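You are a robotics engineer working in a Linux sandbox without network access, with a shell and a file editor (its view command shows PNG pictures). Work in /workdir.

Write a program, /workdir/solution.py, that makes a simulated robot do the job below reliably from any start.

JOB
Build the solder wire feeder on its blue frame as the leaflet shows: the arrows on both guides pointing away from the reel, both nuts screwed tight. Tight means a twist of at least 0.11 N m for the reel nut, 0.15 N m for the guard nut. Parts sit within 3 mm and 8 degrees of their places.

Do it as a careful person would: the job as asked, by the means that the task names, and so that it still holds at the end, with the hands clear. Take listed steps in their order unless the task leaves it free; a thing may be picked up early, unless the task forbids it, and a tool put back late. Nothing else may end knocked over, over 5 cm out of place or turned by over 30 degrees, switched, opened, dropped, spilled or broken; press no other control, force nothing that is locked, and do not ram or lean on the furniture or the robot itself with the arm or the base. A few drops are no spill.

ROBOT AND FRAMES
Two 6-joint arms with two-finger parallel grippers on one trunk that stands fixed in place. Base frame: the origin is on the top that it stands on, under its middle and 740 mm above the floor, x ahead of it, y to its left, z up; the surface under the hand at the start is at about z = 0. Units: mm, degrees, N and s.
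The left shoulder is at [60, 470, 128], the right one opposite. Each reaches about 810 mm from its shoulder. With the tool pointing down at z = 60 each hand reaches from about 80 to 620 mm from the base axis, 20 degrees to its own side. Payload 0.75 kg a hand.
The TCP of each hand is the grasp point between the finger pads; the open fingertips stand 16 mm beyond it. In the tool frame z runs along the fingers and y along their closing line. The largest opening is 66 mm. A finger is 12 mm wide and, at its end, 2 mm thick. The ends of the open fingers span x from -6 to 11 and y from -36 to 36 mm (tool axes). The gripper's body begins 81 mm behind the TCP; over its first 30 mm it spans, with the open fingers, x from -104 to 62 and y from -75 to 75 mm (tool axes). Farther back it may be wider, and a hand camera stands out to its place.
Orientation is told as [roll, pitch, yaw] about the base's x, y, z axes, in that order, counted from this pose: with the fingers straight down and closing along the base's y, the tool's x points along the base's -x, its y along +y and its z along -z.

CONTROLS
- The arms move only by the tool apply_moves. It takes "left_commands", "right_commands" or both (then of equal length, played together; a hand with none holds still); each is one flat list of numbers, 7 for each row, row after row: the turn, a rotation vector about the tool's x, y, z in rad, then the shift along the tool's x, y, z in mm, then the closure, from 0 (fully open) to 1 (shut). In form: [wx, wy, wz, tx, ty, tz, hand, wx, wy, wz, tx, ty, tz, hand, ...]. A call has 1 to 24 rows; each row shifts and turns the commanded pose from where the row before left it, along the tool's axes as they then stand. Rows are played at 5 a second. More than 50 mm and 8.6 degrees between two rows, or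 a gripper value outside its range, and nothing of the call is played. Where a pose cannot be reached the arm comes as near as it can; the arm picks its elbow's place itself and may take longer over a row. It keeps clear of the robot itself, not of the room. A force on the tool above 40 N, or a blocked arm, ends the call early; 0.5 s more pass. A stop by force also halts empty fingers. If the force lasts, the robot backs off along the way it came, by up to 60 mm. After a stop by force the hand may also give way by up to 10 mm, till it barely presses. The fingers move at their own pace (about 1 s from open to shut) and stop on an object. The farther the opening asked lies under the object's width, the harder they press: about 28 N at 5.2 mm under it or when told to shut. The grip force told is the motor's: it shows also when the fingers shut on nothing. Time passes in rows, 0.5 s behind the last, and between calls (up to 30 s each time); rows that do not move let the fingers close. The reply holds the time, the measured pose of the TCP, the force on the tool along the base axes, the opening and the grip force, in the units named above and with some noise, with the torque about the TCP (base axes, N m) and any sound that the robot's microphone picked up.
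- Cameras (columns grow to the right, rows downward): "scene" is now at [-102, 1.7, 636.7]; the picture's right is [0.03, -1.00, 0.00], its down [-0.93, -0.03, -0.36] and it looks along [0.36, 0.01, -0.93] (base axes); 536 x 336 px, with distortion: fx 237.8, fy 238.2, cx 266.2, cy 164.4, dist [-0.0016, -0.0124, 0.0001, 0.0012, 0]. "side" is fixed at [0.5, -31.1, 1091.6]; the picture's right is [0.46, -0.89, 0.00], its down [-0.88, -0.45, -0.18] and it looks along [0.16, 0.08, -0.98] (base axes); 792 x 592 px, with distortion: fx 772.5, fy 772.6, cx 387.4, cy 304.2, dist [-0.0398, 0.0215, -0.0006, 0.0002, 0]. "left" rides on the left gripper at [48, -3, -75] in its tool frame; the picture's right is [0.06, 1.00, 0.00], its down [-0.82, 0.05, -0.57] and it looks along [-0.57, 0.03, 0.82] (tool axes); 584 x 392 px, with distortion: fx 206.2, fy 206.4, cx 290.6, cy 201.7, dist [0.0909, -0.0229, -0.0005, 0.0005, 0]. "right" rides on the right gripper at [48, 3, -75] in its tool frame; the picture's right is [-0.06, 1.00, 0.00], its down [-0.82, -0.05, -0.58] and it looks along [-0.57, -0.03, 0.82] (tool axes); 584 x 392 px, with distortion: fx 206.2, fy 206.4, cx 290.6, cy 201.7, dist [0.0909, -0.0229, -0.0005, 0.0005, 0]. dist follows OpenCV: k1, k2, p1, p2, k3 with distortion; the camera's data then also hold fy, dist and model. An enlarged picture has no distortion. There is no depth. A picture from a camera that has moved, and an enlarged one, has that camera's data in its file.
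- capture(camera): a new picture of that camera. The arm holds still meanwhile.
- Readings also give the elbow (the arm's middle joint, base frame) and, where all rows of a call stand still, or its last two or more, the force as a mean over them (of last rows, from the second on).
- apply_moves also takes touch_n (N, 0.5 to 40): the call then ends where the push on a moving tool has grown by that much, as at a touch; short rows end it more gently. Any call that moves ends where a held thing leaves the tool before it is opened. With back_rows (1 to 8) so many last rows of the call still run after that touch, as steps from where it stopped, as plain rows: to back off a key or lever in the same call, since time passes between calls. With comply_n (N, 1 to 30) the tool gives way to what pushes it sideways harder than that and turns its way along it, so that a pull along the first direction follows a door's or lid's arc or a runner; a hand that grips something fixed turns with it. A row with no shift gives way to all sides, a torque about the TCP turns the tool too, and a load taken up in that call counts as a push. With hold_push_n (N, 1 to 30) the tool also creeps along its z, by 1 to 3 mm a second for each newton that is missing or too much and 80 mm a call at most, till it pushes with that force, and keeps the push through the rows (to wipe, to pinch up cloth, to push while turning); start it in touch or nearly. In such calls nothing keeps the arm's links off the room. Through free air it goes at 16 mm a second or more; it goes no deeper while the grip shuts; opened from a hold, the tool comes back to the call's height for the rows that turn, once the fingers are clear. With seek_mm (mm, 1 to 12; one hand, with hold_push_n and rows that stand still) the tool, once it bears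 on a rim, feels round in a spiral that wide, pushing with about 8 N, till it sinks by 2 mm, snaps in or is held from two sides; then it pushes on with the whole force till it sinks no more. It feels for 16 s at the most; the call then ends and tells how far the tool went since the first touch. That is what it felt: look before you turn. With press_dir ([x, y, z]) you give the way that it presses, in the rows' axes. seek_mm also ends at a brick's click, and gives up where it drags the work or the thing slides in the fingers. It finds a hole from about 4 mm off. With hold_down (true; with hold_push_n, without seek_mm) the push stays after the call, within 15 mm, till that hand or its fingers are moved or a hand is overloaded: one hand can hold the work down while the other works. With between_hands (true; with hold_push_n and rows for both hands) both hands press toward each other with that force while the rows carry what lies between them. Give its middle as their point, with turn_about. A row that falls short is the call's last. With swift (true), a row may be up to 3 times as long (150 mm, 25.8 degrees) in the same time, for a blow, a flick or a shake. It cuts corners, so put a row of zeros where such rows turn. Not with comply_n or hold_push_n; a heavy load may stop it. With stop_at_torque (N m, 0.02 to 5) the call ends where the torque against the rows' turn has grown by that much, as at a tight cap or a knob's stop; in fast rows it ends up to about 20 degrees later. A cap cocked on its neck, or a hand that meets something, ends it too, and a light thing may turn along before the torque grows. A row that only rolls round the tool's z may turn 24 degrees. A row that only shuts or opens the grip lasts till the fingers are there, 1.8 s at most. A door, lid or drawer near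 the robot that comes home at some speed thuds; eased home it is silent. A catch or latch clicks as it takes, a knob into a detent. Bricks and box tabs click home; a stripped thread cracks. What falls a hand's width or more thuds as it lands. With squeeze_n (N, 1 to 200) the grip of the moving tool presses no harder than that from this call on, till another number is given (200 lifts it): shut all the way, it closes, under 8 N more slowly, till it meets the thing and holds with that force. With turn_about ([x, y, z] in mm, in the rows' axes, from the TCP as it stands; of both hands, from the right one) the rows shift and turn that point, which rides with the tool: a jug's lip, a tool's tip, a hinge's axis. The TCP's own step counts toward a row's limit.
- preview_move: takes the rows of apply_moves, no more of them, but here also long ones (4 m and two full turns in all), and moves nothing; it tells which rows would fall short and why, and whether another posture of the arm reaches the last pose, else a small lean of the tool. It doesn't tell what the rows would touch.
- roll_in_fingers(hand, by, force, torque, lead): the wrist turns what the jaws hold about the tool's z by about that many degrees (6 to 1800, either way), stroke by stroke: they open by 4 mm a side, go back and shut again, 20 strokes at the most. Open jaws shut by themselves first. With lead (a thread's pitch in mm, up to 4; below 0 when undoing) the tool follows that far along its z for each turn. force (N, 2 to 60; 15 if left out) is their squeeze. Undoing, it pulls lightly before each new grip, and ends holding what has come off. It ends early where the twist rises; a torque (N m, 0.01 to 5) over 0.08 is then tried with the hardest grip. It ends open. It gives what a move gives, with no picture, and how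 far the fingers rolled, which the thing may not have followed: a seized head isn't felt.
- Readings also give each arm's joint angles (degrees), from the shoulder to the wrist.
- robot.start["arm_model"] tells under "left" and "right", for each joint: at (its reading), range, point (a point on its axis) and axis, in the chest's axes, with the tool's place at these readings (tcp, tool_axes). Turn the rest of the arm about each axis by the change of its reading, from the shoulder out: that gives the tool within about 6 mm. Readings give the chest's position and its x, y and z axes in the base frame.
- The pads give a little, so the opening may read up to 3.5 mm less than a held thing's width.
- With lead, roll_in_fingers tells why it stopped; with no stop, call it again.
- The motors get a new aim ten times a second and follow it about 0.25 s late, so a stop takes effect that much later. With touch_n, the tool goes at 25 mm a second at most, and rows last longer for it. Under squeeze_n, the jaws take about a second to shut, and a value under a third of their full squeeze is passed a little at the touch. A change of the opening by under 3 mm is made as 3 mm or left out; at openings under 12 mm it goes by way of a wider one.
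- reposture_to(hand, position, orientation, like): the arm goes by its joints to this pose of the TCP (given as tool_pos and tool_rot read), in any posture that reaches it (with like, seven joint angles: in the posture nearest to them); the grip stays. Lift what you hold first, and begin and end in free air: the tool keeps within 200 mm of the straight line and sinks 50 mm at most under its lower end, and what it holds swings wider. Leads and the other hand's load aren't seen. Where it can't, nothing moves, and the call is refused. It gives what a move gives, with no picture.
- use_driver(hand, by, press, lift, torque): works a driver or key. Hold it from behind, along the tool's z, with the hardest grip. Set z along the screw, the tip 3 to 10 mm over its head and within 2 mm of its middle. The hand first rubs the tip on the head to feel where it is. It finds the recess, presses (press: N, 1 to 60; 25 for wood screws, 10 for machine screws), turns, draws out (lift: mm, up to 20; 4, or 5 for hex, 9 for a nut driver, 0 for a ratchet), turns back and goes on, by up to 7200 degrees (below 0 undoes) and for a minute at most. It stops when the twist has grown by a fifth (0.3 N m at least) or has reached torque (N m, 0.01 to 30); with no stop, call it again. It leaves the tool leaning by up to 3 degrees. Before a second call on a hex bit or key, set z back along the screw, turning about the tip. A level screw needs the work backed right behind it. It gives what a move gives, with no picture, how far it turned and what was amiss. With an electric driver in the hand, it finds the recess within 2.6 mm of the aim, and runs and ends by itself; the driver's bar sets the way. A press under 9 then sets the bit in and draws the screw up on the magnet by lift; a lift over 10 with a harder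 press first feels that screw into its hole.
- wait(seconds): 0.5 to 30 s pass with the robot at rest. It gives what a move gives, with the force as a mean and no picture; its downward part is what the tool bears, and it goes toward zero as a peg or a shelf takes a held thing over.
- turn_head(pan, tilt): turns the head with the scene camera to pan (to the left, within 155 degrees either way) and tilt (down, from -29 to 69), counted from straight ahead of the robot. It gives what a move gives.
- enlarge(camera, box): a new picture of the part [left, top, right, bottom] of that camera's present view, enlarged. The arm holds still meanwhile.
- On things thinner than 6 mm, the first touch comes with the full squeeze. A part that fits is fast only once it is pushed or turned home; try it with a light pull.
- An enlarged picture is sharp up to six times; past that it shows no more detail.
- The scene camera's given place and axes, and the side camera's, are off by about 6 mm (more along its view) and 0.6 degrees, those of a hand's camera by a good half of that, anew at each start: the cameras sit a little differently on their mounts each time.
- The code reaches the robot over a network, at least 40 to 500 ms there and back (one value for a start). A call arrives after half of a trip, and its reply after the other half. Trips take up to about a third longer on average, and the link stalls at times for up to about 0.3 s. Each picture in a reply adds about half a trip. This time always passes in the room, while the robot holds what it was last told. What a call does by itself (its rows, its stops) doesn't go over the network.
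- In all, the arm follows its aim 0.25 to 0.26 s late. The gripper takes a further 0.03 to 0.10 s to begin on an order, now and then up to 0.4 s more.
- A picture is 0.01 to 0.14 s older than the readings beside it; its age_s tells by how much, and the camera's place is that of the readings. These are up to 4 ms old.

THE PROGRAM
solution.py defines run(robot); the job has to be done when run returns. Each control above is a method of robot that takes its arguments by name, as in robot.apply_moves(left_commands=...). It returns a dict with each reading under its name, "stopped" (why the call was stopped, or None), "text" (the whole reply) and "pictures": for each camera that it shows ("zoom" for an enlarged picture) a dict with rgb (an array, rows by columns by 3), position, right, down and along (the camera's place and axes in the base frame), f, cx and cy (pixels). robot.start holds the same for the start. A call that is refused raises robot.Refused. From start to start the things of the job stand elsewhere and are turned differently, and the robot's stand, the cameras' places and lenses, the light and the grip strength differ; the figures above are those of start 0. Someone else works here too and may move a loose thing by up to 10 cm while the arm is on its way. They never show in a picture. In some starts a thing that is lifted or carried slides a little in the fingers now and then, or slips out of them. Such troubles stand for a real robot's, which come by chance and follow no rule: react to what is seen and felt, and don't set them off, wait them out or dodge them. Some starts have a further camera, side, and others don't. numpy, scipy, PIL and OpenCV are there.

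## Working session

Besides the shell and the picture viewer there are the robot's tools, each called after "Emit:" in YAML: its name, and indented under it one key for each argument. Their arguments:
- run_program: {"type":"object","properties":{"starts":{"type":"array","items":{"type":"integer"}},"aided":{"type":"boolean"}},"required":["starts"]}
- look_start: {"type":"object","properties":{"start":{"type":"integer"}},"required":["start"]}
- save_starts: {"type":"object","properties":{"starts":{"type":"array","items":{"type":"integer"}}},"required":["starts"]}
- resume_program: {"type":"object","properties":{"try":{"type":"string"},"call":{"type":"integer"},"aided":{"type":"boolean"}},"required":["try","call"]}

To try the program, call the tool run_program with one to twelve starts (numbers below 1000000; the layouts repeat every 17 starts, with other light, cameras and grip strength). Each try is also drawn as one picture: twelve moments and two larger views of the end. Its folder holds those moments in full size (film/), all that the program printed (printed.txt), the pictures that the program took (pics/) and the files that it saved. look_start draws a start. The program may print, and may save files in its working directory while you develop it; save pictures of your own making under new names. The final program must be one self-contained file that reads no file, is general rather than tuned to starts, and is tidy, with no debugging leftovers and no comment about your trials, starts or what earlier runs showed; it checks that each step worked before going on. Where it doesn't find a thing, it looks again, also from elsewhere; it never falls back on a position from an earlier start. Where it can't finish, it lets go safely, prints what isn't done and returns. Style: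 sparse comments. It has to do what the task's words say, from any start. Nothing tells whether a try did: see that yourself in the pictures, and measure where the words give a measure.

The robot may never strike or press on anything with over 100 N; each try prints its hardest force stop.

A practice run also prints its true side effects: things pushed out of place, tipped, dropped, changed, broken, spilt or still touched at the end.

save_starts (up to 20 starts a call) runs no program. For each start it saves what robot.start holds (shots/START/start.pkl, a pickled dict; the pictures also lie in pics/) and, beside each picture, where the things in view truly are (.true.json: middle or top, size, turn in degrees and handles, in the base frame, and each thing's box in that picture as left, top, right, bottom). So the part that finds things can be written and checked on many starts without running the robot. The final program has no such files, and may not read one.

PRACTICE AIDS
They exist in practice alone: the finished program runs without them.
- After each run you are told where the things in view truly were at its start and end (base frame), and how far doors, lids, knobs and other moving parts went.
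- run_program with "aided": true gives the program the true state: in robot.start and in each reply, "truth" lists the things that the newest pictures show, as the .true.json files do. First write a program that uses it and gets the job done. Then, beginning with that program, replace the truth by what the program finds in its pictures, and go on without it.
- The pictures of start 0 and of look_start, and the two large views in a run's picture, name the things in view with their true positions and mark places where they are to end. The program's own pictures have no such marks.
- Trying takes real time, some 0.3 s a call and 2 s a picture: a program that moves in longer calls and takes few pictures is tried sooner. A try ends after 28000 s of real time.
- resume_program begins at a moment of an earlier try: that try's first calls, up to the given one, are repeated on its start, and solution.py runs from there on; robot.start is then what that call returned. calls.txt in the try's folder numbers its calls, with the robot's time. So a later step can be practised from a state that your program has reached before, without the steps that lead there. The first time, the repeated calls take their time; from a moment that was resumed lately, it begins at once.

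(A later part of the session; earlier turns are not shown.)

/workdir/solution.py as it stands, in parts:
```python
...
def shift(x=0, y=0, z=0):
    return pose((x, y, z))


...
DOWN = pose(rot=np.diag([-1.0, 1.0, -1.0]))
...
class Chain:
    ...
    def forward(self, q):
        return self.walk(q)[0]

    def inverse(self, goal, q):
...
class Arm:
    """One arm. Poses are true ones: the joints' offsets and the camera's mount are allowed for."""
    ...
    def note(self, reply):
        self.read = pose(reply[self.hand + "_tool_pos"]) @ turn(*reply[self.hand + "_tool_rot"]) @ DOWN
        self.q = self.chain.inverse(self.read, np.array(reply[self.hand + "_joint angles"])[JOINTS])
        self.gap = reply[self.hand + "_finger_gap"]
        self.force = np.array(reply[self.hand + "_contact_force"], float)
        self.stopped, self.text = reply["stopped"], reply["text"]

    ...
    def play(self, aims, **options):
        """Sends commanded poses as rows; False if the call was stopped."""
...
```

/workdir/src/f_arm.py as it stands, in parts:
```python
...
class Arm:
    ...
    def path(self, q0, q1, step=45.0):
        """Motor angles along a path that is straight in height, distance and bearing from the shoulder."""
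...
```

Emit:
run_program:
  starts: [18,19,20,21,22,23,24,25,26]

```text
start 18: the program ran to its end; ended at 86 s after 77 calls; force stops 0; side effects: none; picture: runs/007_start18/film.png
truly, at the start (base frame, mm): feeder frame middle [251.0, 66.0, 46.0], turned -7.0 degrees; cork brake disc middle [178.0, 256.0, 6.0], turned 2.0 degrees; wire reel middle [95.0, 289.0, 18.0], turned -152.0 degrees; pinch lever middle [304.0, 341.0, 13.0], turned -168.0 degrees; drive roller middle [292.0, 209.0, 8.0], turned -40.0 degrees; pinch roller middle [303.0, -337.0, 8.0], turned 40.0 degrees; inlet guide middle [206.0, -168.0, 14.0], turned -127.0 degrees; outlet guide middle [88.0, -63.0, 14.0], turned 166.0 degrees; roller guard middle [385.0, -95.0, 7.0], turned -33.0 degrees; reel nut middle [208.0, 429.0, 10.0], turned -85.0 degrees; guard nut middle [319.0, -256.0, 10.0], turned 140.0 degrees; leaflet middle [562.0, 85.0, 133.0], turned -88.0 degrees; terminal block middle [619.0, -298.0, 13.0], turned -95.0 degrees; terminal block middle [622.0, -371.0, 13.0], turned -85.0 degrees
truly, at the end (base frame, mm): feeder frame middle [251.0, 66.0, 46.0], turned -7.0 degrees; cork brake disc middle [178.0, 256.0, 6.0], turned 2.0 degrees; wire reel middle [95.0, 289.0, 18.0], turned -152.0 degrees; pinch lever middle [304.0, 341.0, 13.0], turned -168.0 degrees; drive roller middle [292.0, 209.0, 8.0], turned -40.0 degrees; pinch roller middle [303.0, -337.0, 8.0], turned 40.0 degrees; inlet guide middle [206.0, -168.0, 14.0], turned -127.0 degrees; outlet guide middle [88.0, -63.0, 14.0], turned 166.0 degrees; roller guard middle [385.0, -95.0, 7.0], turned -33.0 degrees; reel nut middle [208.0, 429.0, 10.0], turned -85.0 degrees; guard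 nut middle [319.0, -256.0, 10.0], turned 140.0 degrees
time_s: 1.0
left_tool_pos: [301.1, 196.6, 251.4]
left_tool_rot: [1.2, 1.1, -0.2]
left_contact_force: [301.1, 196.6, 251.4] [1.2, 1.1, -0.2] 1.0
park [ 0.9  1.2  2.  -0.2  0.6  0.1] [ 0.15 -0.08 -0.37  0.27 -0.14  0.35]
time_s: 4.9
left_tool_pos: [218.2, 481.6, 318.1]
left_tool_rot: [0.1, 0.6, 0.0]
left_contact_force:  [301.2, -196.6, 251.1] [-1.1, 1.0, -0.1] 4.9
park [ 1.4 -1.3  2.4  0.2  0.5  0.2] [ 0.21  0.1  -0.55  0.26 -0.03  0.1 ]
[]
l 1.3/3.9 3.3/-2.0 0.4/0.4 0.4/1.2 1.3/0.3 1.5/0.8 0.9/-0.4 0.4/-0.8 1.0/-0.0
l 0.6/0.9 0.3/-1.8 0.3/0.7 0.4/0.0 0.2/0.8 1.3/-0.4 0.3/-0.5 0.8/-0.0 0.8/0.7
l 2.7/4.0 1.4/-1.2 1.3/-0.0 1.4/0.5 1.7/0.7 1.2/0.1 1.6/-1.0 1.0/-0.7 0.4/0.6
[0.28 0.76 0.74 0.07 0.05 0.26] [ 0.03 -0.82 -0.49  0.02  0.06  0.17]
r 5.3/9.2 3.6/1.1 1.3/0.4 0.3/-0.8 0.7/0.1 0.7/0.6 2.2/-0.8 0.4/0.2 0.6/0.9
r 3.8/2.3 3.2/-1.1 2.2/-2.1 0.5/-0.4 1.1/1.0 0.8/-0.1 1.8/-4.8 0.4/-0.5 0.9/-1.5
r 1.2/-1.1 0.8/1.7 1.5/0.5 0.8/1.1 0.4/-0.5 0.5/0.7 0.1/0.2 0.8/-2.9 0.4/0.2
[0.17 0.55 0.49 0.05 0.11 0.29] [-0.18 -1.04 -0.49 -0.03 -0.04  0.05]

start 19: the program ran to its end; ended at 72 s after 77 calls; force stops 0; side effects: none; picture: runs/007_start19/film.png
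truly, at the start (base frame, mm): feeder frame middle [246.0, 39.0, 46.0], turned 3.0 degrees; cork brake disc middle [211.0, 292.0, 6.0], turned -97.0 degrees; wire reel middle [162.0, 162.0, 18.0], turned -127.0 degrees; pinch lever middle [202.0, 444.0, 13.0], turned 118.0 degrees; drive roller middle [219.0, -186.0, 8.0], turned -143.0 degrees; pinch roller middle [125.0, -58.0, 8.0], turned 104.0 degrees; inlet guide middle [69.0, -257.0, 14.0], turned -42.0 degrees; outlet guide middle [296.0, 276.0, 14.0], turned -27.0 degrees; roller guard middle [325.0, -99.0, 7.0], turned -66.0 degrees; reel nut middle [358.0, 252.0, 10.0], turned 75.0 degrees; guard nut middle [40.0, -196.0, 10.0], turned 24.0 degrees; corner bracket middle [518.0, 504.0, 22.0], turned -92.0 degrees; corner bracket middle [517.0, 558.0, 22.0], turned -89.0 degrees; spare bracket bin middle [540.0, 560.0, 35.0], turned -88.0 degrees; corner bracket middle [563.0, 510.0, 22.0], turned -85.0 degrees; terminal block middle [569.0, -298.0, 13.0], turned -95.0 degrees
truly, at the end (base frame, mm): feeder frame middle [246.0, 39.0, 46.0], turned 3.0 degrees; cork brake disc middle [211.0, 292.0, 6.0], turned -97.0 degrees; wire reel middle [162.0, 162.0, 18.0], turned -127.0 degrees; pinch lever middle [202.0, 444.0, 13.0], turned 118.0 degrees; drive roller middle [219.0, -186.0, 8.0], turned -143.0 degrees; pinch roller middle [125.0, -58.0, 8.0], turned 104.0 degrees; inlet guide middle [69.0, -257.0, 14.0], turned -42.0 degrees; outlet guide middle [296.0, 276.0, 14.0], turned -27.0 degrees; roller guard middle [325.0, -99.0, 7.0], turned -66.0 degrees; reel nut middle [358.0, 252.0, 10.0], turned 75.0 degrees; guard nut middle [40.0, -196.0, 10.0], turned 24.0 degrees; corner bracket middle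 [518.0, 504.0, 22.0], turned -92.0 degrees; corner bracket middle [517.0, 558.0, 22.0], turned -89.0 degrees
time_s: 1.7
left_tool_pos: [299.7, 202.6, 252.9]
left_tool_rot: [1.0, 0.9, -0.1]
left_contact_force: [299.7, 202.6, 252.9] [1.0, 0.9, -0.1] 1.7
park [ 0.   0.2  0.4 -0.2  0.3 -0.1] [-0.2  -0.15  0.    0.24 -0.14 -0.21]
time_s: 5.4
left_tool_pos: [219.2, 480.7, 319.6]
left_tool_rot: [0.2, 0.4, 0.0]
left_contact_force:  [301.4, -201.3, 247.3] [-1.6, 1.7, 0.2] 5.4
park [ 0.2 -2.3  1.8  0.1  0.5 -0. ] [ 0.65 -0.17 -0.27  0.17 -0.05  0.71]
[]
l 6.3/8.4 2.6/-1.9 3.2/0.5 1.0/-0.3 1.0/-0.4 1.3/0.4 0.4/-0.0 0.7/-0.7 0.6/0.7
l 0.4/0.6 1.0/-1.4 0.5/1.4 0.5/-0.0 0.6/0.3 1.9/0.7 1.1/-1.4 2.7/-0.0 1.7/1.0
l 3.1/0.1 1.9/-0.8 0.8/1.3 0.2/-0.5 0.9/0.5 1.4/-0.5 0.9/1.6 0.9/-1.6 1.1/0.7
[0.4  0.38 0.6  0.1  0.05 0.52] [-0.01 -0.86 -1.22 -0.07  0.61 -0.28]
r 8.8/5.9 4.0/-1.0 2.1/2.4 0.6/1.5 2.0/-0.0 0.6/0.9 0.5/0.3 1.4/-1.9 2.2/-0.1
r 1.6/-0.2 2.0/0.4 1.3/1.8 1.0/-2.7 1.1/2.7 0.7/-0.4 0.7/-4.2 0.8/-0.2 0.9/3.0
r 1.8/-1.6 0.7/1.5 0.7/0.0 0.9/-0.1 0.4/0.0 1.1/-1.5 0.8/1.1 0.9/-0.3 0.9/-2.2
[0.36 0.68 0.37 0.13 0.07 0.23] [ 0.07 -0.96 -0.79 -0.25  0.47  0.39]

start 20: the program ran to its end; ended at 77 s after 77 calls; force stops 0; side effects: none; picture: runs/007_start20/film.png
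truly, at the start (base frame, mm): feeder frame middle [310.0, -77.0, 46.0], turned -149.0 degrees; cork brake disc middle [201.0, 192.0, 6.0], turned 56.0 degrees; wire reel middle [290.0, 222.0, 18.0], turned 39.0 degrees; pinch lever middle [397.0, 289.0, 13.0], turned -126.0 degrees; drive roller middle [133.0, -342.0, 8.0], turned -80.0 degrees; pinch roller middle [381.0, -221.0, 8.0], turned 172.0 degrees; inlet guide middle [302.0, -343.0, 14.0], turned -89.0 degrees; outlet guide middle [114.0, -239.0, 14.0], turned 56.0 degrees; roller guard middle [422.0, -360.0, 7.0], turned 173.0 degrees; reel nut middle [88.0, 335.0, 10.0], turned 153.0 degrees; guard nut middle [246.0, -226.0, 10.0], turned -122.0 degrees; corner bracket middle [567.0, 458.0, 22.0], turned -89.0 degrees; corner bracket middle [567.0, 510.0, 22.0], turned -93.0 degrees; corner bracket middle [568.0, 405.0, 22.0], turned -92.0 degrees; spare bracket bin middle [590.0, 460.0, 35.0], turned -88.0 degrees; corner bracket middle [610.0, 462.0, 22.0], turned -85.0 degrees
truly, at the end (base frame, mm): feeder frame middle [310.0, -77.0, 46.0], turned -149.0 degrees; cork brake disc middle [201.0, 192.0, 6.0], turned 56.0 degrees; wire reel middle [290.0, 222.0, 18.0], turned 39.0 degrees; pinch lever middle [397.0, 289.0, 13.0], turned -126.0 degrees; drive roller middle [133.0, -342.0, 8.0], turned -80.0 degrees; pinch roller middle [381.0, -221.0, 8.0], turned 172.0 degrees; inlet guide middle [302.0, -343.0, 14.0], turned -89.0 degrees; outlet guide middle [114.0, -239.0, 14.0], turned 56.0 degrees; roller guard middle [422.0, -360.0, 7.0], turned 173.0 degrees; reel nut middle [88.0, 335.0, 10.0], turned 153.0 degrees; guard nut middle [246.0, -226.0, 10.0], turned -122.0 degrees
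time_s: 1.8
left_tool_pos: [299.3, 202.4, 253.3]
left_tool_rot: [0.8, 0.9, -0.1]
left_contact_force: [299.3, 202.4, 253.3] [0.8, 0.9, -0.1] 1.8
park [ 1.2  2.5  2.  -0.3  0.5  0. ] [ 0.5   0.02 -0.43  0.38 -0.08  0.64]
time_s: 5.8
left_tool_pos: [218.3, 482.6, 317.9]
left_tool_rot: [0.3, 0.6, -0.1]
left_contact_force: [301.1, -201.0, 257.7] [-0.4, 0.4, 0.2] 5.8
park [-0.3 -0.6  0.1  0.2  0.4  0.1] [-0.07 -0.29  0.14  0.25 -0.24 -0.08]
[]
l 5.2/4.6 2.7/-2.4 1.8/1.9 0.5/0.7 0.6/-0.3 1.3/-1.5 1.1/0.2 0.4/-1.5 0.9/-0.2
l 0.7/-0.5 1.7/-3.2 1.3/0.1 0.8/0.7 1.2/1.0 2.0/1.8 1.7/0.7 0.3/0.3 1.3/0.7
l 2.6/2.0 2.9/-1.3 1.2/0.1 1.0/0.6 0.6/-0.6 0.3/0.7 0.6/2.1 2.3/-2.0 1.6/0.4
[0.31 0.51 0.6  0.13 0.05 0.33] [ 0.01 -0.6  -0.95 -0.07  0.11 -0.01]
r 5.9/11.0 3.5/-1.5 2.6/0.8 1.6/0.1 1.0/0.2 1.9/1.6 0.3/-1.2 1.0/-2.2 0.8/-0.2
r 1.4/1.5 2.3/-3.6 0.3/0.1 0.9/2.1 0.7/-0.3 1.3/-2.0 0.5/1.4 0.2/-1.5 1.1/-0.8
r 1.1/-1.8 1.9/-1.2 0.2/-0.5 0.2/0.7 1.4/0.9 1.0/2.2 0.0/-0.8 0.5/-0.5 0.5/-0.0
[0.24 0.55 0.31 0.2  0.05 0.25] [-0.13 -0.79 -1.15  0.13  0.26 -0.43]

start 21: the program ran to its end; ended at 74 s after 77 calls; force stops 0; side effects: none; picture: runs/007_start21/film.png
truly, at the start (base frame, mm): feeder frame middle [223.0, 63.0, 46.0], turned -88.0 degrees; cork brake disc middle [292.0, 290.0, 6.0], turned -116.0 degrees; wire reel middle [201.0, 221.0, 18.0], turned -24.0 degrees; pinch lever middle [373.0, 376.0, 13.0], turned 170.0 degrees; drive roller middle [356.0, -43.0, 8.0], turned -6.0 degrees; pinch roller middle [194.0, -189.0, 8.0], turned 84.0 degrees; inlet guide middle [269.0, 202.0, 14.0], turned -170.0 degrees; outlet guide middle [228.0, -116.0, 14.0], turned -12.0 degrees; roller guard middle [309.0, -196.0, 7.0], turned -80.0 degrees;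 reel nut middle [410.0, 177.0, 10.0], turned 13.0 degrees; guard nut middle [329.0, 24.0, 10.0], turned 139.0 degrees; leaflet middle [557.0, 106.0, 133.0], turned -94.0 degrees; corner bracket middle [568.0, 504.0, 22.0], turned -92.0 degrees; corner bracket middle [613.0, 510.0, 22.0], turned -85.0 degrees; corner bracket middle [567.0, 558.0, 22.0], turned -89.0 degrees; spare bracket bin middle [590.0, 560.0, 35.0], turned -88.0 degrees
truly, at the end (base frame, mm): feeder frame middle [223.0, 63.0, 46.0], turned -88.0 degrees; cork brake disc middle [292.0, 290.0, 6.0], turned -116.0 degrees; wire reel middle [201.0, 221.0, 18.0], turned -24.0 degrees; pinch lever middle [373.0, 376.0, 13.0], turned 170.0 degrees; drive roller middle [356.0, -43.0, 8.0], turned -6.0 degrees; pinch roller middle [194.0, -189.0, 8.0], turned 84.0 degrees; inlet guide middle [269.0, 202.0, 14.0], turned -170.0 degrees; outlet guide middle [228.0, -116.0, 14.0], turned -12.0 degrees; roller guard middle [309.0, -196.0, 7.0], turned -80.0 degrees; reel nut middle [410.0, 177.0, 10.0], turned 13.0 degrees; guard nut middle [329.0, 24.0, 10.0], turned 139.0 degrees
time_s: 1.3
left_tool_pos: [302.8, 198.7, 250.6]
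left_tool_rot: [1.1, 0.9, -0.2]
left_contact_force: [302.8, 198.7, 250.6] [1.1, 0.9, -0.2] 1.3
park [-0.5 -0.4  4.9 -0.   0.4  0.2] [-0.19  0.   -1.01  0.02  0.6   0.02]
time_s: 5.3
left_tool_pos: [219.3, 479.4, 314.9]
left_tool_rot: [-0.1, 0.4, -0.3]
left_contact_force [300.6, -196.6, 251.4] [-1.3, 1.0, 0.1] 5.3
park [ 1.7  1.1  2.3 -0.   0.4 -0. ] [-0.39  0.22 -0.6   0.01 -0.02 -0.38]
[]
l 1.9/5.1 2.8/-2.2 1.1/-0.9 1.9/0.5 1.4/-0.9 0.9/-0.8 2.1/1.7 0.5/-1.5 1.4/-1.5
l 0.3/2.7 2.2/-1.5 1.0/0.6 1.0/-0.1 1.5/2.3 0.3/-0.7 0.2/-2.8 1.6/-0.3 0.8/-0.4
l 1.6/-0.6 1.8/1.3 0.5/-0.4 0.7/0.8 0.3/1.9 1.0/2.0 1.1/-0.3 1.1/-2.4 1.7/0.1
[0.24 0.65 0.42 0.08 0.1  0.17] [ 0.04 -1.2   0.04  0.22 -0.21  0.21]
r 0.8/8.1 2.7/2.4 1.7/-1.3 0.2/1.0 1.0/0.4 0.5/0.5 0.4/0.4 0.5/-1.7 0.4/-0.5
r 3.6/-3.5 1.2/-0.6 0.4/-1.2 2.0/0.1 0.5/0.7 0.4/-2.4 0.5/1.5 1.1/0.6 1.6/0.4
r 3.8/0.2 1.3/-0.5 1.0/1.2 0.2/0.6 0.6/-1.3 0.5/-1.4 2.0/-0.2 1.6/0.2 1.7/-0.9
[0.2  0.6  0.62 0.17 0.21 0.26] [ 0.11 -0.75 -0.72 -0.01 -0.14 -0.02]

start 22: the program ran to its end; ended at 78 s after 77 calls; force stops 0; side effects: none; picture: runs/007_start22/film.png
truly, at the start (base frame, mm): feeder frame middle [181.0, 89.0, 46.0], turned 57.0 degrees; cork brake disc middle [365.0, 52.0, 6.0], turned -67.0 degrees; wire reel middle [326.0, 262.0, 18.0], turned 31.0 degrees; pinch lever middle [128.0, 334.0, 13.0], turned 172.0 degrees; drive roller middle [285.0, -227.0, 8.0], turned 145.0 degrees; pinch roller middle [313.0, -76.0, 8.0], turned -6.0 degrees; inlet guide middle [325.0, 160.0, 14.0], turned -65.0 degrees; outlet guide middle [422.0, -241.0, 14.0], turned 12.0 degrees; roller guard middle [181.0, -194.0, 7.0], turned 118.0 degrees; reel nut middle [307.0, 409.0, 10.0], turned 88.0 degrees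; guard nut middle [397.0, -103.0, 10.0], turned 36.0 degrees; leaflet middle [563.0, 29.0, 133.0], turned -93.0 degrees; terminal block middle [619.0, -298.0, 13.0], turned -95.0 degrees; terminal block middle [622.0, -371.0, 13.0], turned -85.0 degrees
truly, at the end (base frame, mm): feeder frame middle [181.0, 89.0, 46.0], turned 57.0 degrees; cork brake disc middle [365.0, 52.0, 6.0], turned -67.0 degrees; wire reel middle [326.0, 262.0, 18.0], turned 31.0 degrees; pinch lever middle [128.0, 334.0, 13.0], turned 172.0 degrees; drive roller middle [285.0, -227.0, 8.0], turned 145.0 degrees; pinch roller middle [313.0, -76.0, 8.0], turned -6.0 degrees; inlet guide middle [325.0, 160.0, 14.0], turned -65.0 degrees; outlet guide middle [422.0, -241.0, 14.0], turned 12.0 degrees; roller guard middle [181.0, -194.0, 7.0], turned 118.0 degrees; reel nut middle [307.0, 409.0, 10.0], turned 88.0 degrees; guard nut middle [397.0, -103.0, 10.0], turned 36.0 degrees
time_s: 1.1
left_tool_pos: [300.6, 196.3, 251.5]
left_tool_rot: [1.1, 0.9, -0.3]
left_contact_force: [300.6, 196.3, 251.5] [1.1, 0.9, -0.3] 1.1
park [-0.3 -1.   3.5 -0.   0.7  0.3] [-0.41 -0.23 -0.59  0.    0.12 -0.1 ]
time_s: 4.8
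left_tool_pos: [219.9, 479.0, 316.4]
left_tool_rot: [0.0, 0.7, -0.4]
left_contact_force: [299.9, -196.2, 251.9] [-1.1, 0.9, 0.1] 4.8
park [-1.4  2.2  1.2 -0.   0.5 -0. ] [-0.84 -0.44  0.01  0.   -0.06 -0.83]
[]
l 2.0/2.7 1.8/-0.9 1.1/-0.1 0.7/-1.1 0.4/0.6 0.8/0.9 0.8/-0.2 1.0/-1.0 1.2/0.3
l 2.0/-1.7 1.3/-1.1 0.1/0.2 0.5/0.1 0.6/-0.5 0.3/0.4 0.7/0.5 1.8/-1.4 1.4/0.3
l 2.6/3.3 1.6/-0.0 0.9/0.7 0.9/-0.5 0.9/0.5 2.5/1.8 2.5/-3.0 1.5/-1.2 0.8/-1.1
[0.35 0.73 0.3  0.12 0.12 0.24] [ 0.24 -0.96 -0.49 -0.09  0.08  0.19]
r 7.3/8.4 4.4/-0.6 0.9/-0.7 1.7/-0.6 0.7/0.7 0.8/3.9 0.4/-1.3 1.3/-2.7 1.2/-1.7
r 2.9/-2.6 0.7/-1.6 1.1/-0.3 0.4/1.3 2.0/-0.3 1.0/-2.6 2.2/-0.4 0.8/1.0 0.6/-0.6
r 1.2/-2.7 1.8/-0.1 0.6/1.0 1.0/-0.5 0.5/2.4 1.4/-2.5 1.7/-2.5 1.0/1.4 0.5/0.5
[0.37 0.61 0.52 0.11 0.07 0.21] [ 0.14 -0.77 -1.   -0.07  0.38  0.02]

start 23: the program ran to its end; ended at 72 s after 77 calls; force stops 0; side effects: none; picture: runs/007_start23/film.png
truly, at the start (base frame, mm): feeder frame middle [240.0, 59.0, 46.0], turned 90.0 degrees; cork brake disc middle [235.0, 348.0, 6.0], turned -158.0 degrees; wire reel middle [209.0, 253.0, 18.0], turned 100.0 degrees; pinch lever middle [378.0, 394.0, 13.0], turned 57.0 degrees; drive roller middle [51.0, -223.0, 8.0], turned -89.0 degrees; pinch roller middle [299.0, -227.0, 8.0], turned 170.0 degrees; inlet guide middle [352.0, 121.0, 14.0], turned 109.0 degrees; outlet guide middle [215.0, -155.0, 14.0], turned 175.0 degrees; roller guard middle [421.0, -269.0, 7.0], turned -119.0 degrees; reel nut middle [141.0, 59.0, 10.0], turned -21.0 degrees; guard nut middle [346.0, -158.0, 10.0], turned 161.0 degrees; leaflet middle [575.0, 78.0, 133.0], turned -88.0 degrees
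truly, at the end (base frame, mm): feeder frame middle [240.0, 59.0, 46.0], turned 90.0 degrees; cork brake disc middle [235.0, 348.0, 6.0], turned -158.0 degrees; wire reel middle [209.0, 253.0, 18.0], turned 100.0 degrees; pinch lever middle [378.0, 394.0, 13.0], turned 57.0 degrees; drive roller middle [51.0, -223.0, 8.0], turned -89.0 degrees; pinch roller middle [299.0, -227.0, 8.0], turned 170.0 degrees; inlet guide middle [352.0, 121.0, 14.0], turned 109.0 degrees; outlet guide middle [215.0, -155.0, 14.0], turned 175.0 degrees; roller guard middle [421.0, -269.0, 7.0], turned -119.0 degrees; reel nut middle [141.0, 59.0, 10.0], turned -21.0 degrees; guard nut middle [346.0, -158.0, 10.0], turned 161.0 degrees
time_s: 1.3
left_tool_pos: [300.5, 197.4, 251.0]
left_tool_rot: [1.2, 1.2, -0.1]
left_contact_force: [300.5, 197.4, 251.0] [1.2, 1.2, -0.1] 1.3
park [ 1.9 -0.3  3.2  0.   0.7 -0.2] [-0.12  0.13 -0.73  0.06 -0.09 -0.3 ]
time_s: 4.7
left_tool_pos: [217.2, 479.8, 316.7]
left_tool_rot: [0.0, 0.6, 0.0]
left_contact_force:  [300.7, -197.2, 251.5] [-1.1, 1.0, -0.2] 4.7
park [-0.1 -1.1  0.7  0.2  0.5 -0.1] [ 0.1  -0.28  0.01  0.26 -0.22  0.29]
[]
l 1.7/3.8 2.2/-1.1 1.3/0.6 0.5/-0.5 0.7/1.8 1.8/1.3 0.7/-1.3 0.9/-0.7 0.8/0.3
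l 2.4/-1.2 1.6/0.3 1.3/-0.2 0.5/0.3 0.7/1.1 1.0/-2.4 0.5/0.4 0.8/0.4 0.9/-1.1
l 1.9/3.7 2.5/-1.2 0.8/0.2 1.1/-1.0 0.9/-0.4 1.1/-0.5 0.5/0.4 0.9/-2.1 0.8/0.9
[0.19 0.53 0.43 0.05 0.05 0.18] [-0.15 -0.69 -1.09 -0.09  0.39  0.13]
r 5.6/12.2 3.4/-1.0 1.9/0.2 0.3/-0.4 1.8/-0.0 1.8/0.2 1.8/0.3 1.8/-1.2 1.3/-0.5
r 2.9/-0.5 3.7/-2.9 1.6/1.3 0.2/0.5 0.6/2.2 1.0/-0.2 0.6/-2.2 2.6/-3.1 2.2/0.8
r 1.2/-0.9 0.2/1.2 0.3/0.3 0.6/-0.2 0.7/2.4 1.7/-4.2 0.0/1.1 0.2/-1.4 0.5/-0.5
[0.25 0.54 0.38 0.09 0.05 0.24] [-0.06 -0.64 -1.13 -0.05  0.17 -0.17]

start 24: the program ran to its end; ended at 79 s after 77 calls; force stops 0; side effects: none; picture: runs/007_start24/film.png
truly, at the start (base frame, mm): feeder frame middle [280.0, -31.0, 46.0], turned 85.0 degrees; cork brake disc middle [78.0, 299.0, 6.0], turned 142.0 degrees; wire reel middle [91.0, 51.0, 18.0], turned 3.0 degrees; pinch lever middle [377.0, 320.0, 13.0], turned 59.0 degrees; drive roller middle [120.0, -172.0, 8.0], turned 111.0 degrees; pinch roller middle [139.0, -71.0, 8.0], turned -16.0 degrees; inlet guide middle [265.0, 129.0, 14.0], turned 104.0 degrees; outlet guide middle [292.0, -238.0, 14.0], turned -33.0 degrees; roller guard middle [362.0, -356.0, 7.0], turned -172.0 degrees; reel nut middle [178.0, 185.0, 10.0], turned 32.0 degrees; guard nut middle [197.0, -250.0, 10.0], turned 84.0 degrees; leaflet middle [485.0, 8.0, 133.0], turned -94.0 degrees; terminal block middle [569.0, -398.0, 13.0], turned -95.0 degrees; terminal block middle [572.0, -471.0, 13.0], turned -85.0 degrees; terminal block middle [567.0, -539.0, 13.0], turned -91.0 degrees
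truly, at the end (base frame, mm): feeder frame middle [280.0, -31.0, 46.0], turned 85.0 degrees; cork brake disc middle [78.0, 299.0, 6.0], turned 142.0 degrees; wire reel middle [91.0, 51.0, 18.0], turned 3.0 degrees; pinch lever middle [377.0, 320.0, 13.0], turned 59.0 degrees; drive roller middle [120.0, -172.0, 8.0], turned 111.0 degrees; pinch roller middle [139.0, -71.0, 8.0], turned -16.0 degrees; inlet guide middle [265.0, 129.0, 14.0], turned 104.0 degrees; outlet guide middle [292.0, -238.0, 14.0], turned -33.0 degrees; roller guard middle [362.0, -356.0, 7.0], turned -172.0 degrees; reel nut middle [178.0, 185.0, 10.0], turned 32.0 degrees; guard nut middle [197.0, -250.0, 10.0], turned 84.0 degrees; corner bracket middle [517.0, 458.0, 22.0], turned -89.0 degrees; corner bracket middle [517.0, 510.0, 22.0], turned -93.0 degrees; corner bracket middle [518.0, 404.0, 22.0], turned -92.0 degrees
time_s: 2.0
left_tool_pos: [299.9, 196.5, 251.0]
left_tool_rot: [1.0, 1.0, -0.3]
left_contact_force: [299.9, 196.5, 251.0] [1.0, 1.0, -0.3] 2.0
park [ 0.7 -0.5  1.8 -0.2  0.4  0.2] [-0.44  0.02 -0.38  0.25 -0.02 -0.15]
time_s: 5.9
left_tool_pos: [218.3, 479.9, 318.4]
left_tool_rot: [0.1, 0.6, -0.3]
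left_contact_force: [299.6, -203.0, 253.5] [-1.2, 0.8, 0.2] 5.9
park [1.7 1.2 1.8 0.1 0.4 0.1] [-0.55  0.19 -0.48  0.11 -0.11 -0.6 ]
[]
l 2.8/5.4 2.1/-2.2 0.3/0.6 0.7/-0.3 0.4/1.2 0.6/-0.7 0.8/-0.5 1.2/-0.2 1.2/-0.0
l 0.7/-0.7 1.2/-0.5 0.1/0.5 0.1/0.5 0.4/0.3 0.1/0.4 0.2/-1.8 0.3/0.4 0.7/-0.7
l 1.2/-0.1 1.3/0.6 0.5/0.6 0.4/-0.0 0.5/-0.5 0.4/1.3 1.5/-2.4 0.9/0.3 0.6/-0.0
[0.33 0.64 0.33 0.07 0.05 0.31] [ 0.13 -0.95 -0.75 -0.01 -0.08  0.24]
r 2.2/11.4 3.7/1.4 0.1/-0.5 0.3/-0.9 0.2/1.0 0.9/-0.9 1.4/0.1 0.3/-0.2 1.1/-0.3
r 1.5/-0.4 0.7/-0.8 0.7/1.2 1.5/-0.0 0.3/1.5 0.5/-1.1 0.3/0.2 0.3/-1.3 0.2/-0.3
r 0.9/-1.0 1.0/-1.1 1.4/1.0 0.5/-0.4 1.1/-0.1 1.0/2.3 1.2/-1.2 0.1/-0.5 0.9/-0.3
[0.38 0.61 0.41 0.14 0.12 0.48] [-0.23 -0.94 -0.66  0.    0.05 -0.1 ]

start 25: the program ran to its end; ended at 80 s after 77 calls; force stops 0; side effects: none; picture: runs/007_start25/film.png
truly, at the start (base frame, mm): feeder frame middle [223.0, 86.0, 46.0], turned 71.0 degrees; cork brake disc middle [18.0, 296.0, 6.0], turned -83.0 degrees; wire reel middle [369.0, 234.0, 18.0], turned -103.0 degrees; pinch lever middle [214.0, 529.0, 13.0], turned 154.0 degrees; drive roller middle [299.0, -161.0, 8.0], turned 89.0 degrees; pinch roller middle [387.0, -47.0, 8.0], turned 26.0 degrees; inlet guide middle [324.0, -262.0, 14.0], turned -140.0 degrees; outlet guide middle [103.0, -122.0, 14.0], turned 120.0 degrees; roller guard middle [434.0, -196.0, 7.0], turned -20.0 degrees; reel nut middle [254.0, 300.0, 10.0], turned -56.0 degrees; guard nut middle [44.0, -243.0, 10.0], turned 46.0 degrees; terminal block middle [619.0, -298.0, 13.0], turned -95.0 degrees; leaflet middle [569.0, 137.0, 133.0], turned -94.0 degrees; terminal block middle [622.0, -371.0, 13.0], turned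 -85.0 degrees; terminal block middle [617.0, -439.0, 13.0], turned -91.0 degrees
truly, at the end (base frame, mm): feeder frame middle [223.0, 86.0, 46.0], turned 71.0 degrees; cork brake disc middle [18.0, 296.0, 6.0], turned -83.0 degrees; wire reel middle [369.0, 234.0, 18.0], turned -103.0 degrees; pinch lever middle [214.0, 529.0, 13.0], turned 154.0 degrees; drive roller middle [299.0, -161.0, 8.0], turned 89.0 degrees; pinch roller middle [387.0, -47.0, 8.0], turned 26.0 degrees; inlet guide middle [324.0, -262.0, 14.0], turned -140.0 degrees; outlet guide middle [103.0, -122.0, 14.0], turned 120.0 degrees; roller guard middle [434.0, -196.0, 7.0], turned -20.0 degrees; reel nut middle [254.0, 300.0, 10.0], turned -56.0 degrees; guard nut middle [44.0, -243.0, 10.0], turned 46.0 degrees
time_s: 1.9
left_tool_pos: [300.8, 197.4, 250.7]
left_tool_rot: [1.2, 1.0, 0.0]
left_contact_force:  [300.8, 197.4, 250.7] [1.2, 1.0, 0.0] 1.9
park [ 1.3 -0.8  1.4 -0.1  0.5 -0.2] [-0.42  0.03 -0.31  0.   -0.22 -0.57]
time_s: 5.6
left_tool_pos: [218.2, 480.0, 318.4]
left_tool_rot: [0.1, 0.6, 0.2]
left_contact_force:  [298.6, -202.6, 253.3] [-1.0, 1.0, 0.3] 5.6
park [ 1.1 -0.8  2.1  0.2  0.4 -0. ] [ 0.03  0.09 -0.48  0.25  0.01  0.12]
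[]
l 2.0/4.8 2.6/-1.1 0.4/0.8 0.9/0.3 0.6/0.4 1.8/0.9 2.0/-1.7 0.6/0.8 0.8/0.3
l 1.5/-0.2 1.1/0.3 0.6/-0.3 0.7/0.8 0.8/1.0 0.4/-1.0 0.2/0.2 1.7/-1.6 0.7/-1.3
l 3.3/1.1 2.4/-1.3 0.8/0.6 2.1/0.8 1.0/2.5 1.5/-0.6 0.2/-0.5 2.2/-1.9 1.3/-2.4
[0.23 0.59 0.37 0.08 0.08 0.35] [-0.17 -0.97 -0.59  0.02  0.08 -0.2 ]
r 3.8/8.9 3.0/2.5 1.3/-0.3 0.9/-0.0 2.0/0.5 2.4/1.8 0.3/-1.0 0.4/0.3 0.2/0.1
r 2.9/-1.4 1.7/-0.1 1.0/-1.6 1.1/1.5 0.7/-0.9 1.3/0.2 0.4/-1.3 1.8/-1.0 0.5/-0.4
r 1.7/0.9 1.6/0.7 0.8/0.2 0.7/-0.4 0.7/-0.1 0.8/0.3 0.4/-0.3 0.4/-0.5 0.2/-0.6
[0.22 0.65 0.5  0.09 0.11 0.21] [-0.02 -0.74 -0.7  -0.04  0.03  0.17]

start 26: the program ran to its end; ended at 94 s after 77 calls; force stops 0; side effects: none; picture: runs/007_start26/film.png
truly, at the start (base frame, mm): feeder frame middle [172.0, -13.0, 46.0], turned 2.0 degrees; cork brake disc middle [375.0, -6.0, 6.0], turned -163.0 degrees; wire reel middle [298.0, 190.0, 18.0], turned -75.0 degrees; pinch lever middle [191.0, 131.0, 13.0], turned 105.0 degrees; drive roller middle [278.0, -330.0, 8.0], turned -47.0 degrees; pinch roller middle [343.0, -173.0, 8.0], turned 86.0 degrees; inlet guide middle [408.0, 87.0, 14.0], turned 149.0 degrees; outlet guide middle [58.0, -189.0, 14.0], turned 92.0 degrees; roller guard middle [257.0, -178.0, 7.0], turned -177.0 degrees; reel nut middle [207.0, 316.0, 10.0], turned -159.0 degrees; guard nut middle [226.0, -376.0, 10.0], turned -109.0 degrees; leaflet middle [555.0, -39.0, 133.0], turned -91.0 degrees
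truly, at the end (base frame, mm): feeder frame middle [172.0, -13.0, 46.0], turned 2.0 degrees; cork brake disc middle [375.0, -6.0, 6.0], turned -163.0 degrees; wire reel middle [298.0, 190.0, 18.0], turned -75.0 degrees; pinch lever middle [191.0, 131.0, 13.0], turned 105.0 degrees; drive roller middle [278.0, -330.0, 8.0], turned -47.0 degrees; pinch roller middle [343.0, -173.0, 8.0], turned 86.0 degrees; inlet guide middle [408.0, 87.0, 14.0], turned 149.0 degrees; outlet guide middle [58.0, -189.0, 14.0], turned 92.0 degrees; roller guard middle [257.0, -178.0, 7.0], turned -177.0 degrees; reel nut middle [207.0, 316.0, 10.0], turned -159.0 degrees; guard nut middle [226.0, -376.0, 10.0], turned -109.0 degrees
time_s: 2.0
left_tool_pos: [300.2, 196.1, 251.0]
left_tool_rot: [1.2, 1.1, -0.2]
left_contact_force: [300.2, 196.1, 251.0] [1.2, 1.1, -0.2] 2.0
park [ 1.  -2.1  0.5 -0.2  0.5  0.1] [-1.01 -0.07 -0.07  0.25 -0.36 -0.82]
time_s: 5.9
left_tool_pos: [218.1, 478.3, 319.3]
left_tool_rot: [0.2, 0.6, -0.1]
left_contact_force: [297.9, -199.5, 258.9] [-0.4, 0.3, 0.2] 5.9
park [-0.6  0.3  2.4 -0.   0.3  0.1] [-0.14 -0.12 -0.42  0.    0.24 -0.23]
[]
l 4.1/7.3 2.0/-1.7 0.9/-0.0 0.8/-0.5 1.2/0.1 0.8/0.5 0.8/0.6 0.3/-0.4 0.8/0.3
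l 1.6/-0.1 0.4/-1.1 0.7/0.6 1.2/-0.3 0.3/0.8 0.1/0.3 0.6/-0.3 0.6/0.3 0.9/0.3
l 1.9/1.0 2.2/-0.9 1.9/-0.2 0.9/0.5 0.6/0.4 2.6/0.2 1.8/0.1 1.4/-0.1 1.2/-1.1
[0.32 0.57 0.57 0.05 0.05 0.21] [-0.04 -1.2   0.07 -0.06 -0.15 -0.21]
r 5.9/9.7 2.6/-2.2 1.6/0.3 0.3/0.7 0.4/0.1 0.9/0.3 0.7/0.8 0.8/1.4 0.5/-0.3
r 1.5/-1.1 0.3/-1.7 1.5/0.6 1.5/-0.5 0.5/0.2 0.7/0.8 0.9/-0.3 1.3/1.3 0.4/-1.1
r 2.2/-0.4 1.4/0.3 0.5/0.8 0.5/1.2 1.7/2.0 1.3/-2.1 1.9/-1.9 0.7/-0.2 0.9/-1.0
[0.38 0.67 0.41 0.15 0.05 0.17] [-0.09 -0.59 -1.02 -0.04  0.12 -0.11]
```

```bash
cd /workdir; cat > /tmp/t11.py <<'EOF'
import pickle,numpy as np,glob
import matplotlib; matplotlib.use('Agg'); import matplotlib.pyplot as plt
np.set_printoptions(precision=2,suppress=True,linewidth=200)
rows=[]
for f in sorted(glob.glob('runs/007_*/log.pkl')):
    L=pickle.load(open(f,'rb'))
    for a,b in zip(L,L[1:]):
        if a[:2]==b[:2]: rows.append((b[6]-a[6],b[5]-a[5],a[6]-a[5],b[6]-b[5],b[4]-b[3],a[7],b[7]))
R=np.array(rows)
fig,ax=plt.subplots(2,6,figsize=(18,6.5))
for j in range(6):
    ax[0,j].plot(R[:,1,j],R[:,3,j],'.',ms=3); ax[0,j].set_title(f'j{j} push after vs moved'); ax[0,j].set_xlim(-2,2);ax[0,j].grid()
    same=R[:,5,j]*R[:,6,j]>0
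    ax[1,j].plot(R[same,4,j],R[same,1,j],'b.',R[~same,4,j],R[~same,1,j],'r.',ms=3); ax[1,j].set_title('moved vs wanted'); ax[1,j].axis([-1,1,-1,1]);ax[1,j].grid()
plt.tight_layout();plt.savefig('/tmp/a.png',dpi=85)
L=pickle.load(open('runs/007_start22/log.pkl','rb'))
for a,b in zip(L[32:48],L[33:48]): print(b[2],'want',b[4]-b[3],'dcmd',b[6]-a[6],'got',b[5]-a[5],'push',b[6]-b[5])
EOF
python3 /tmp/t11.py
```

```text
Traceback (most recent call last):
  File "/tmp/t11.py", line 2, in <module>
    import matplotlib; matplotlib.use('Agg'); import matplotlib.pyplot as plt
    ^^^^^^^^^^^^^^^^^
ModuleNotFoundError: No module named 'matplotlib'
```

View /tmp/a.png

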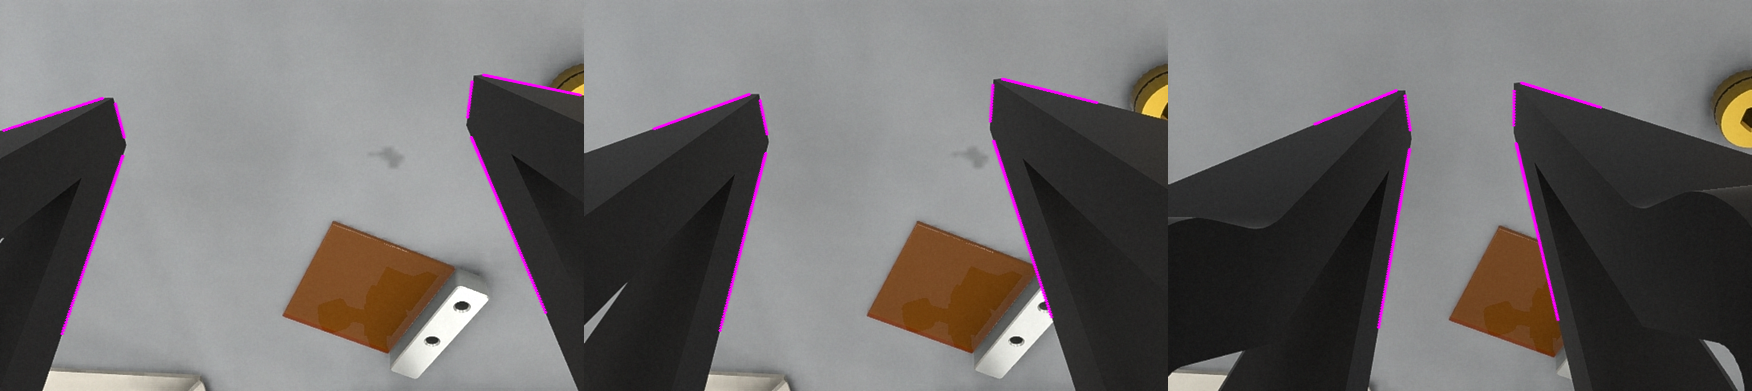

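```bash
cd /workdir; cat > tools/plot.py <<'EOF'
import numpy as np,cv2
def scat(series,lim,title='',size=(280,260)):
    W,H=size; im=np.full((H,W,3),255,np.uint8); x0,x1,y0,y1=lim
    P=lambda x,y:(int((x-x0)/(x1-x0)*(W-1)),int((y1-y)/(y1-y0)*(H-1)))
    cv2.line(im,P(x0,0),P(x1,0),(180,)*3); cv2.line(im,P(0,y0),P(0,y1),(180,)*3); cv2.rectangle(im,(0,0),(W-1,H-1),(0,0,0))
    for x,y,c in series:
        for a,b in zip(x,y):
            if np.isfinite(a+b): cv2.circle(im,P(np.clip(a,x0,x1),np.clip(b,y0,y1)),1 if len(x)>150 else 2,c,-1)
    cv2.putText(im,f'{title} {lim}',(3,12),0,.38,(0,0,0)); return im
EOF
cat > /tmp/t11.py <<'EOF'
import pickle,numpy as np,glob,sys
sys.path.insert(0,'tools'); from plot import *
np.set_printoptions(precision=2,suppress=True,linewidth=200)
rows=[]
for f in sorted(glob.glob('runs/007_*/log.pkl')):
    L=pickle.load(open(f,'rb'))
    for a,b in zip(L,L[1:]):
        if a[:2]==b[:2]: rows.append((b[6]-a[6],b[5]-a[5],a[6]-a[5],b[6]-b[5],b[4]-b[3],a[7],b[7]))
R=np.array(rows);A=[];B=[]
for j in range(6):
    A.append(scat([(R[:,1,j],R[:,3,j],(200,0,0))],(-1.5,1.5,-2,2),f'j{j} push/moved'))
    same=R[:,5,j]*R[:,6,j]>0
    B.append(scat([(R[same,4,j],R[same,1,j],(200,0,0)),(R[~same,4,j],R[~same,1,j],(0,0,220))],(-.8,.8,-.8,.8),'got/want'))
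cv2.imwrite('/tmp/a.png',np.vstack([np.hstack(A),np.hstack(B)]))
L=pickle.load(open('runs/007_start22/log.pkl','rb'))
for a,b in zip(L[32:47],L[33:48]): print(b[2],'want',(b[4]-b[3])[[0,1,2,4]],'dcmd',(b[6]-a[6])[[0,1,2,4]],'got',(b[5]-a[5])[[0,1,2,4]],'push',(b[6]-b[5])[[0,1,2,4]])
EOF
python3 /tmp/t11.py
```

```text
-30 want [-0.06  0.33  1.72 -2.21] dcmd [-0.65  0.33  1.72 -2.21] got [ 0.    0.2   1.86 -2.14] push [-0.37 -0.56  0.2  -0.38]
-35 want [-0.32 -0.1   1.19 -1.17] dcmd [-0.32 -1.4   1.19 -1.17] got [-0.3  -0.13  1.48 -1.66] push [-0.38 -1.83 -0.1   0.11]
-37 want [-0.01  0.1  -0.02  0.14] dcmd [-0.    1.38  0.    0.45] got [-0.01  0.04  0.01  0.67] push [-0.38 -0.49 -0.11 -0.1 ]
-37 want [-0.01  0.05 -0.03 -0.52] dcmd [ 0.    0.05 -1.19 -0.57] got [-0.05  0.07 -0.55 -0.15] push [-0.33 -0.5  -0.75 -0.53]
-37 want [ 0.04 -0.01  0.52 -0.37] dcmd [ 0.62 -0.    1.38 -0.37] got [-0.03  0.09  0.29 -0.69] push [ 0.31 -0.59  0.34 -0.21]
-45 want [ 0.07  0.21  1.3  -1.07] dcmd [ 0.07  0.3   1.3  -1.07] got [ 0.2   0.3   1.37 -1.03] push [ 0.18 -0.59  0.28 -0.25]
-60 want [-0.13  0.59  1.83 -2.6 ] dcmd [-0.8   0.59  1.83 -2.6 ] got [-0.33  0.46  1.9  -2.54] push [-0.29 -0.47  0.2  -0.31]
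-20 want [-0.13  0.76  3.34 -3.7 ] dcmd [ -2.36 -10.24   7.65   2.66] got [ -2.45 -10.54   7.96   2.37] push [-0.2  -0.16 -0.11 -0.02]
-30 want [ 0.2   0.61  1.12 -1.53] dcmd [ 0.86  0.61  1.12 -1.53] got [ 0.33  0.78  1.08 -1.45] push [ 0.33 -0.33 -0.07 -0.1 ]
-35 want [-0.14  0.11  0.63 -0.94] dcmd [-0.72  0.11  0.63 -0.94] got [-0.    0.15  0.48 -0.63] push [-0.39 -0.37  0.07 -0.41]
-37 want [-0.13  0.06  0.41 -0.67] dcmd [-0.13  0.06  0.41 -0.67] got [-0.38  0.24  0.62 -0.86] push [-0.14 -0.55 -0.14 -0.22]
-37 want [ 0.24 -0.18 -0.21  0.19] dcmd [ 0.91 -1.63 -1.21  0.52] got [ 0.25 -0.65 -0.05  0.29] push [ 0.51 -1.53 -1.3   0.01]
-37 want [-0.01  0.46 -0.17 -0.1 ] dcmd [-0.    1.63 -0.17 -0.36] got [ 0.14  0.2  -0.27 -0.32] push [ 0.37 -0.1  -1.19 -0.03]
-45 want [-0.15  0.67  1.12 -1.19] dcmd [-0.67  0.67  2.22 -1.19] got [-0.03  0.78  1.24 -1.12] push [-0.27 -0.21 -0.21 -0.1 ]
-60 want [-0.12  0.73  1.67 -2.7 ] dcmd [-0.12  0.73  1.67 -2.7 ] got [-0.15  0.75  1.73 -2.79] push [-0.24 -0.24 -0.27 -0.02]
```

View /tmp/a.png

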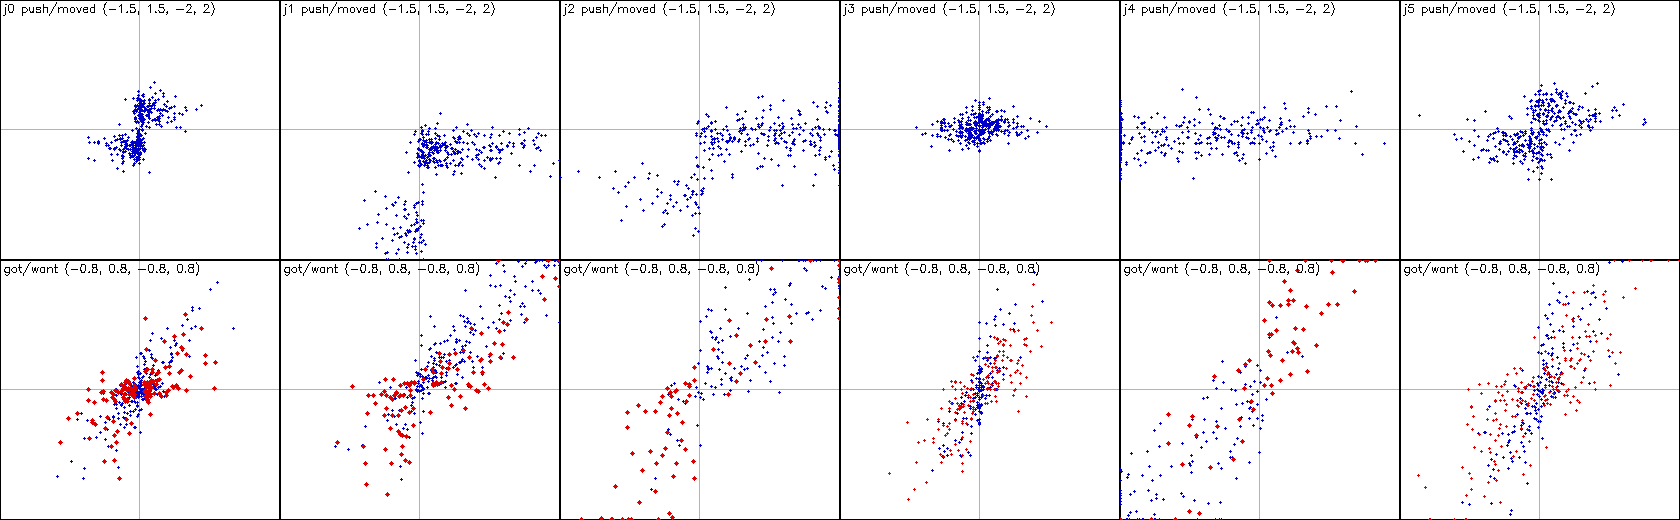

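```bash
cd /workdir; cat > exp/e8.py <<'EOF'
import pickle
def run(robot):
    log=[]
    a=Arm(robot,'left')
    a.note(robot.reposture_to(hand=a.hand,position=[250,120,130],orientation=[0,0,0])); a.aim=shift(250,120,130)@DOWN
    c0=a.chain.inverse(a.aim,a.q)
    def cmd(tag,cs,**k):
        a.play([a.chain.forward(c) for c in cs],**k); log.append((tag,cs[-1].copy(),a.q.copy()))
    def wait(tag,c,s=1.0):
        a.note(robot.wait(seconds=s)); log.append((tag,c.copy(),a.q.copy()))
    u=np.array([1,1,1,1,-1,1.])
    for rep in range(2):
        cmd('back',[c0-3*u]); cmd('A',[c0])
        for k in range(4): cmd('zero',[c0])
        wait('wait',c0,2)
        for k in range(1,13): cmd('tiny',[c0+.06*k*u])
    for rep in range(4):
        cmd('back',[c0-3*u]); cmd('fast',[c0]); wait('wait',c0)
    for rep in range(4):
        cmd('back',[c0-3*u]); cmd('slow',[c0-u*x for x in (2.4,1.8,1.2,.8,.5,.3,.15,.05,0,0,0)]); wait('wait',c0)
    for rep in range(3):
        cmd('back',[c0-3*u]); cmd('dith',[c0+u*x for x in (0,1.0,-.9,.8,-.7,.6,-.5,.4,-.3,.2,-.1,0,0)]); wait('wait',c0)
    pickle.dump(log,open('log.pkl','wb'))
EOF
cat src/*.py exp/e8.py > solution.py
```

```text
(no output)
```

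Emit:
run_program:
  starts: [18]

```text
start 18: the program ran to its end; ended at 98 s after 72 calls; force stops 0; side effects: none; picture: runs/008_start18/film.png
truly, at the start (base frame, mm): feeder frame middle [251.0, 66.0, 46.0], turned -7.0 degrees; cork brake disc middle [178.0, 256.0, 6.0], turned 2.0 degrees; wire reel middle [95.0, 289.0, 18.0], turned -152.0 degrees; pinch lever middle [304.0, 341.0, 13.0], turned -168.0 degrees; drive roller middle [292.0, 209.0, 8.0], turned -40.0 degrees; pinch roller middle [303.0, -337.0, 8.0], turned 40.0 degrees; inlet guide middle [206.0, -168.0, 14.0], turned -127.0 degrees; outlet guide middle [88.0, -63.0, 14.0], turned 166.0 degrees; roller guard middle [385.0, -95.0, 7.0], turned -33.0 degrees; reel nut middle [208.0, 429.0, 10.0], turned -85.0 degrees; guard nut middle [319.0, -256.0, 10.0], turned 140.0 degrees; leaflet middle [562.0, 85.0, 133.0], turned -88.0 degrees; terminal block middle [619.0, -298.0, 13.0], turned -95.0 degrees; terminal block middle [622.0, -371.0, 13.0], turned -85.0 degrees
truly, at the end (base frame, mm): feeder frame middle [251.0, 66.0, 46.0], turned -7.0 degrees; cork brake disc middle [178.0, 256.0, 6.0], turned 2.0 degrees; wire reel middle [95.0, 289.0, 18.0], turned -152.0 degrees; pinch lever middle [304.0, 341.0, 13.0], turned -168.0 degrees; drive roller middle [292.0, 209.0, 8.0], turned -40.0 degrees; pinch roller middle [303.0, -337.0, 8.0], turned 40.0 degrees; inlet guide middle [206.0, -168.0, 14.0], turned -127.0 degrees; outlet guide middle [88.0, -63.0, 14.0], turned 166.0 degrees; roller guard middle [385.0, -95.0, 7.0], turned -33.0 degrees; reel nut middle [208.0, 429.0, 10.0], turned -85.0 degrees; guard nut middle [319.0, -256.0, 10.0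], turned 140.0 degrees; leaflet middle [562.0, 85.0, 133.0], turned -88.0 degrees; terminal block middle [619.0, -298.0, 13.0], turned -95.0 degrees; terminal block middle [622.0, -371.0, 13.0], turned -85.0 degrees
```

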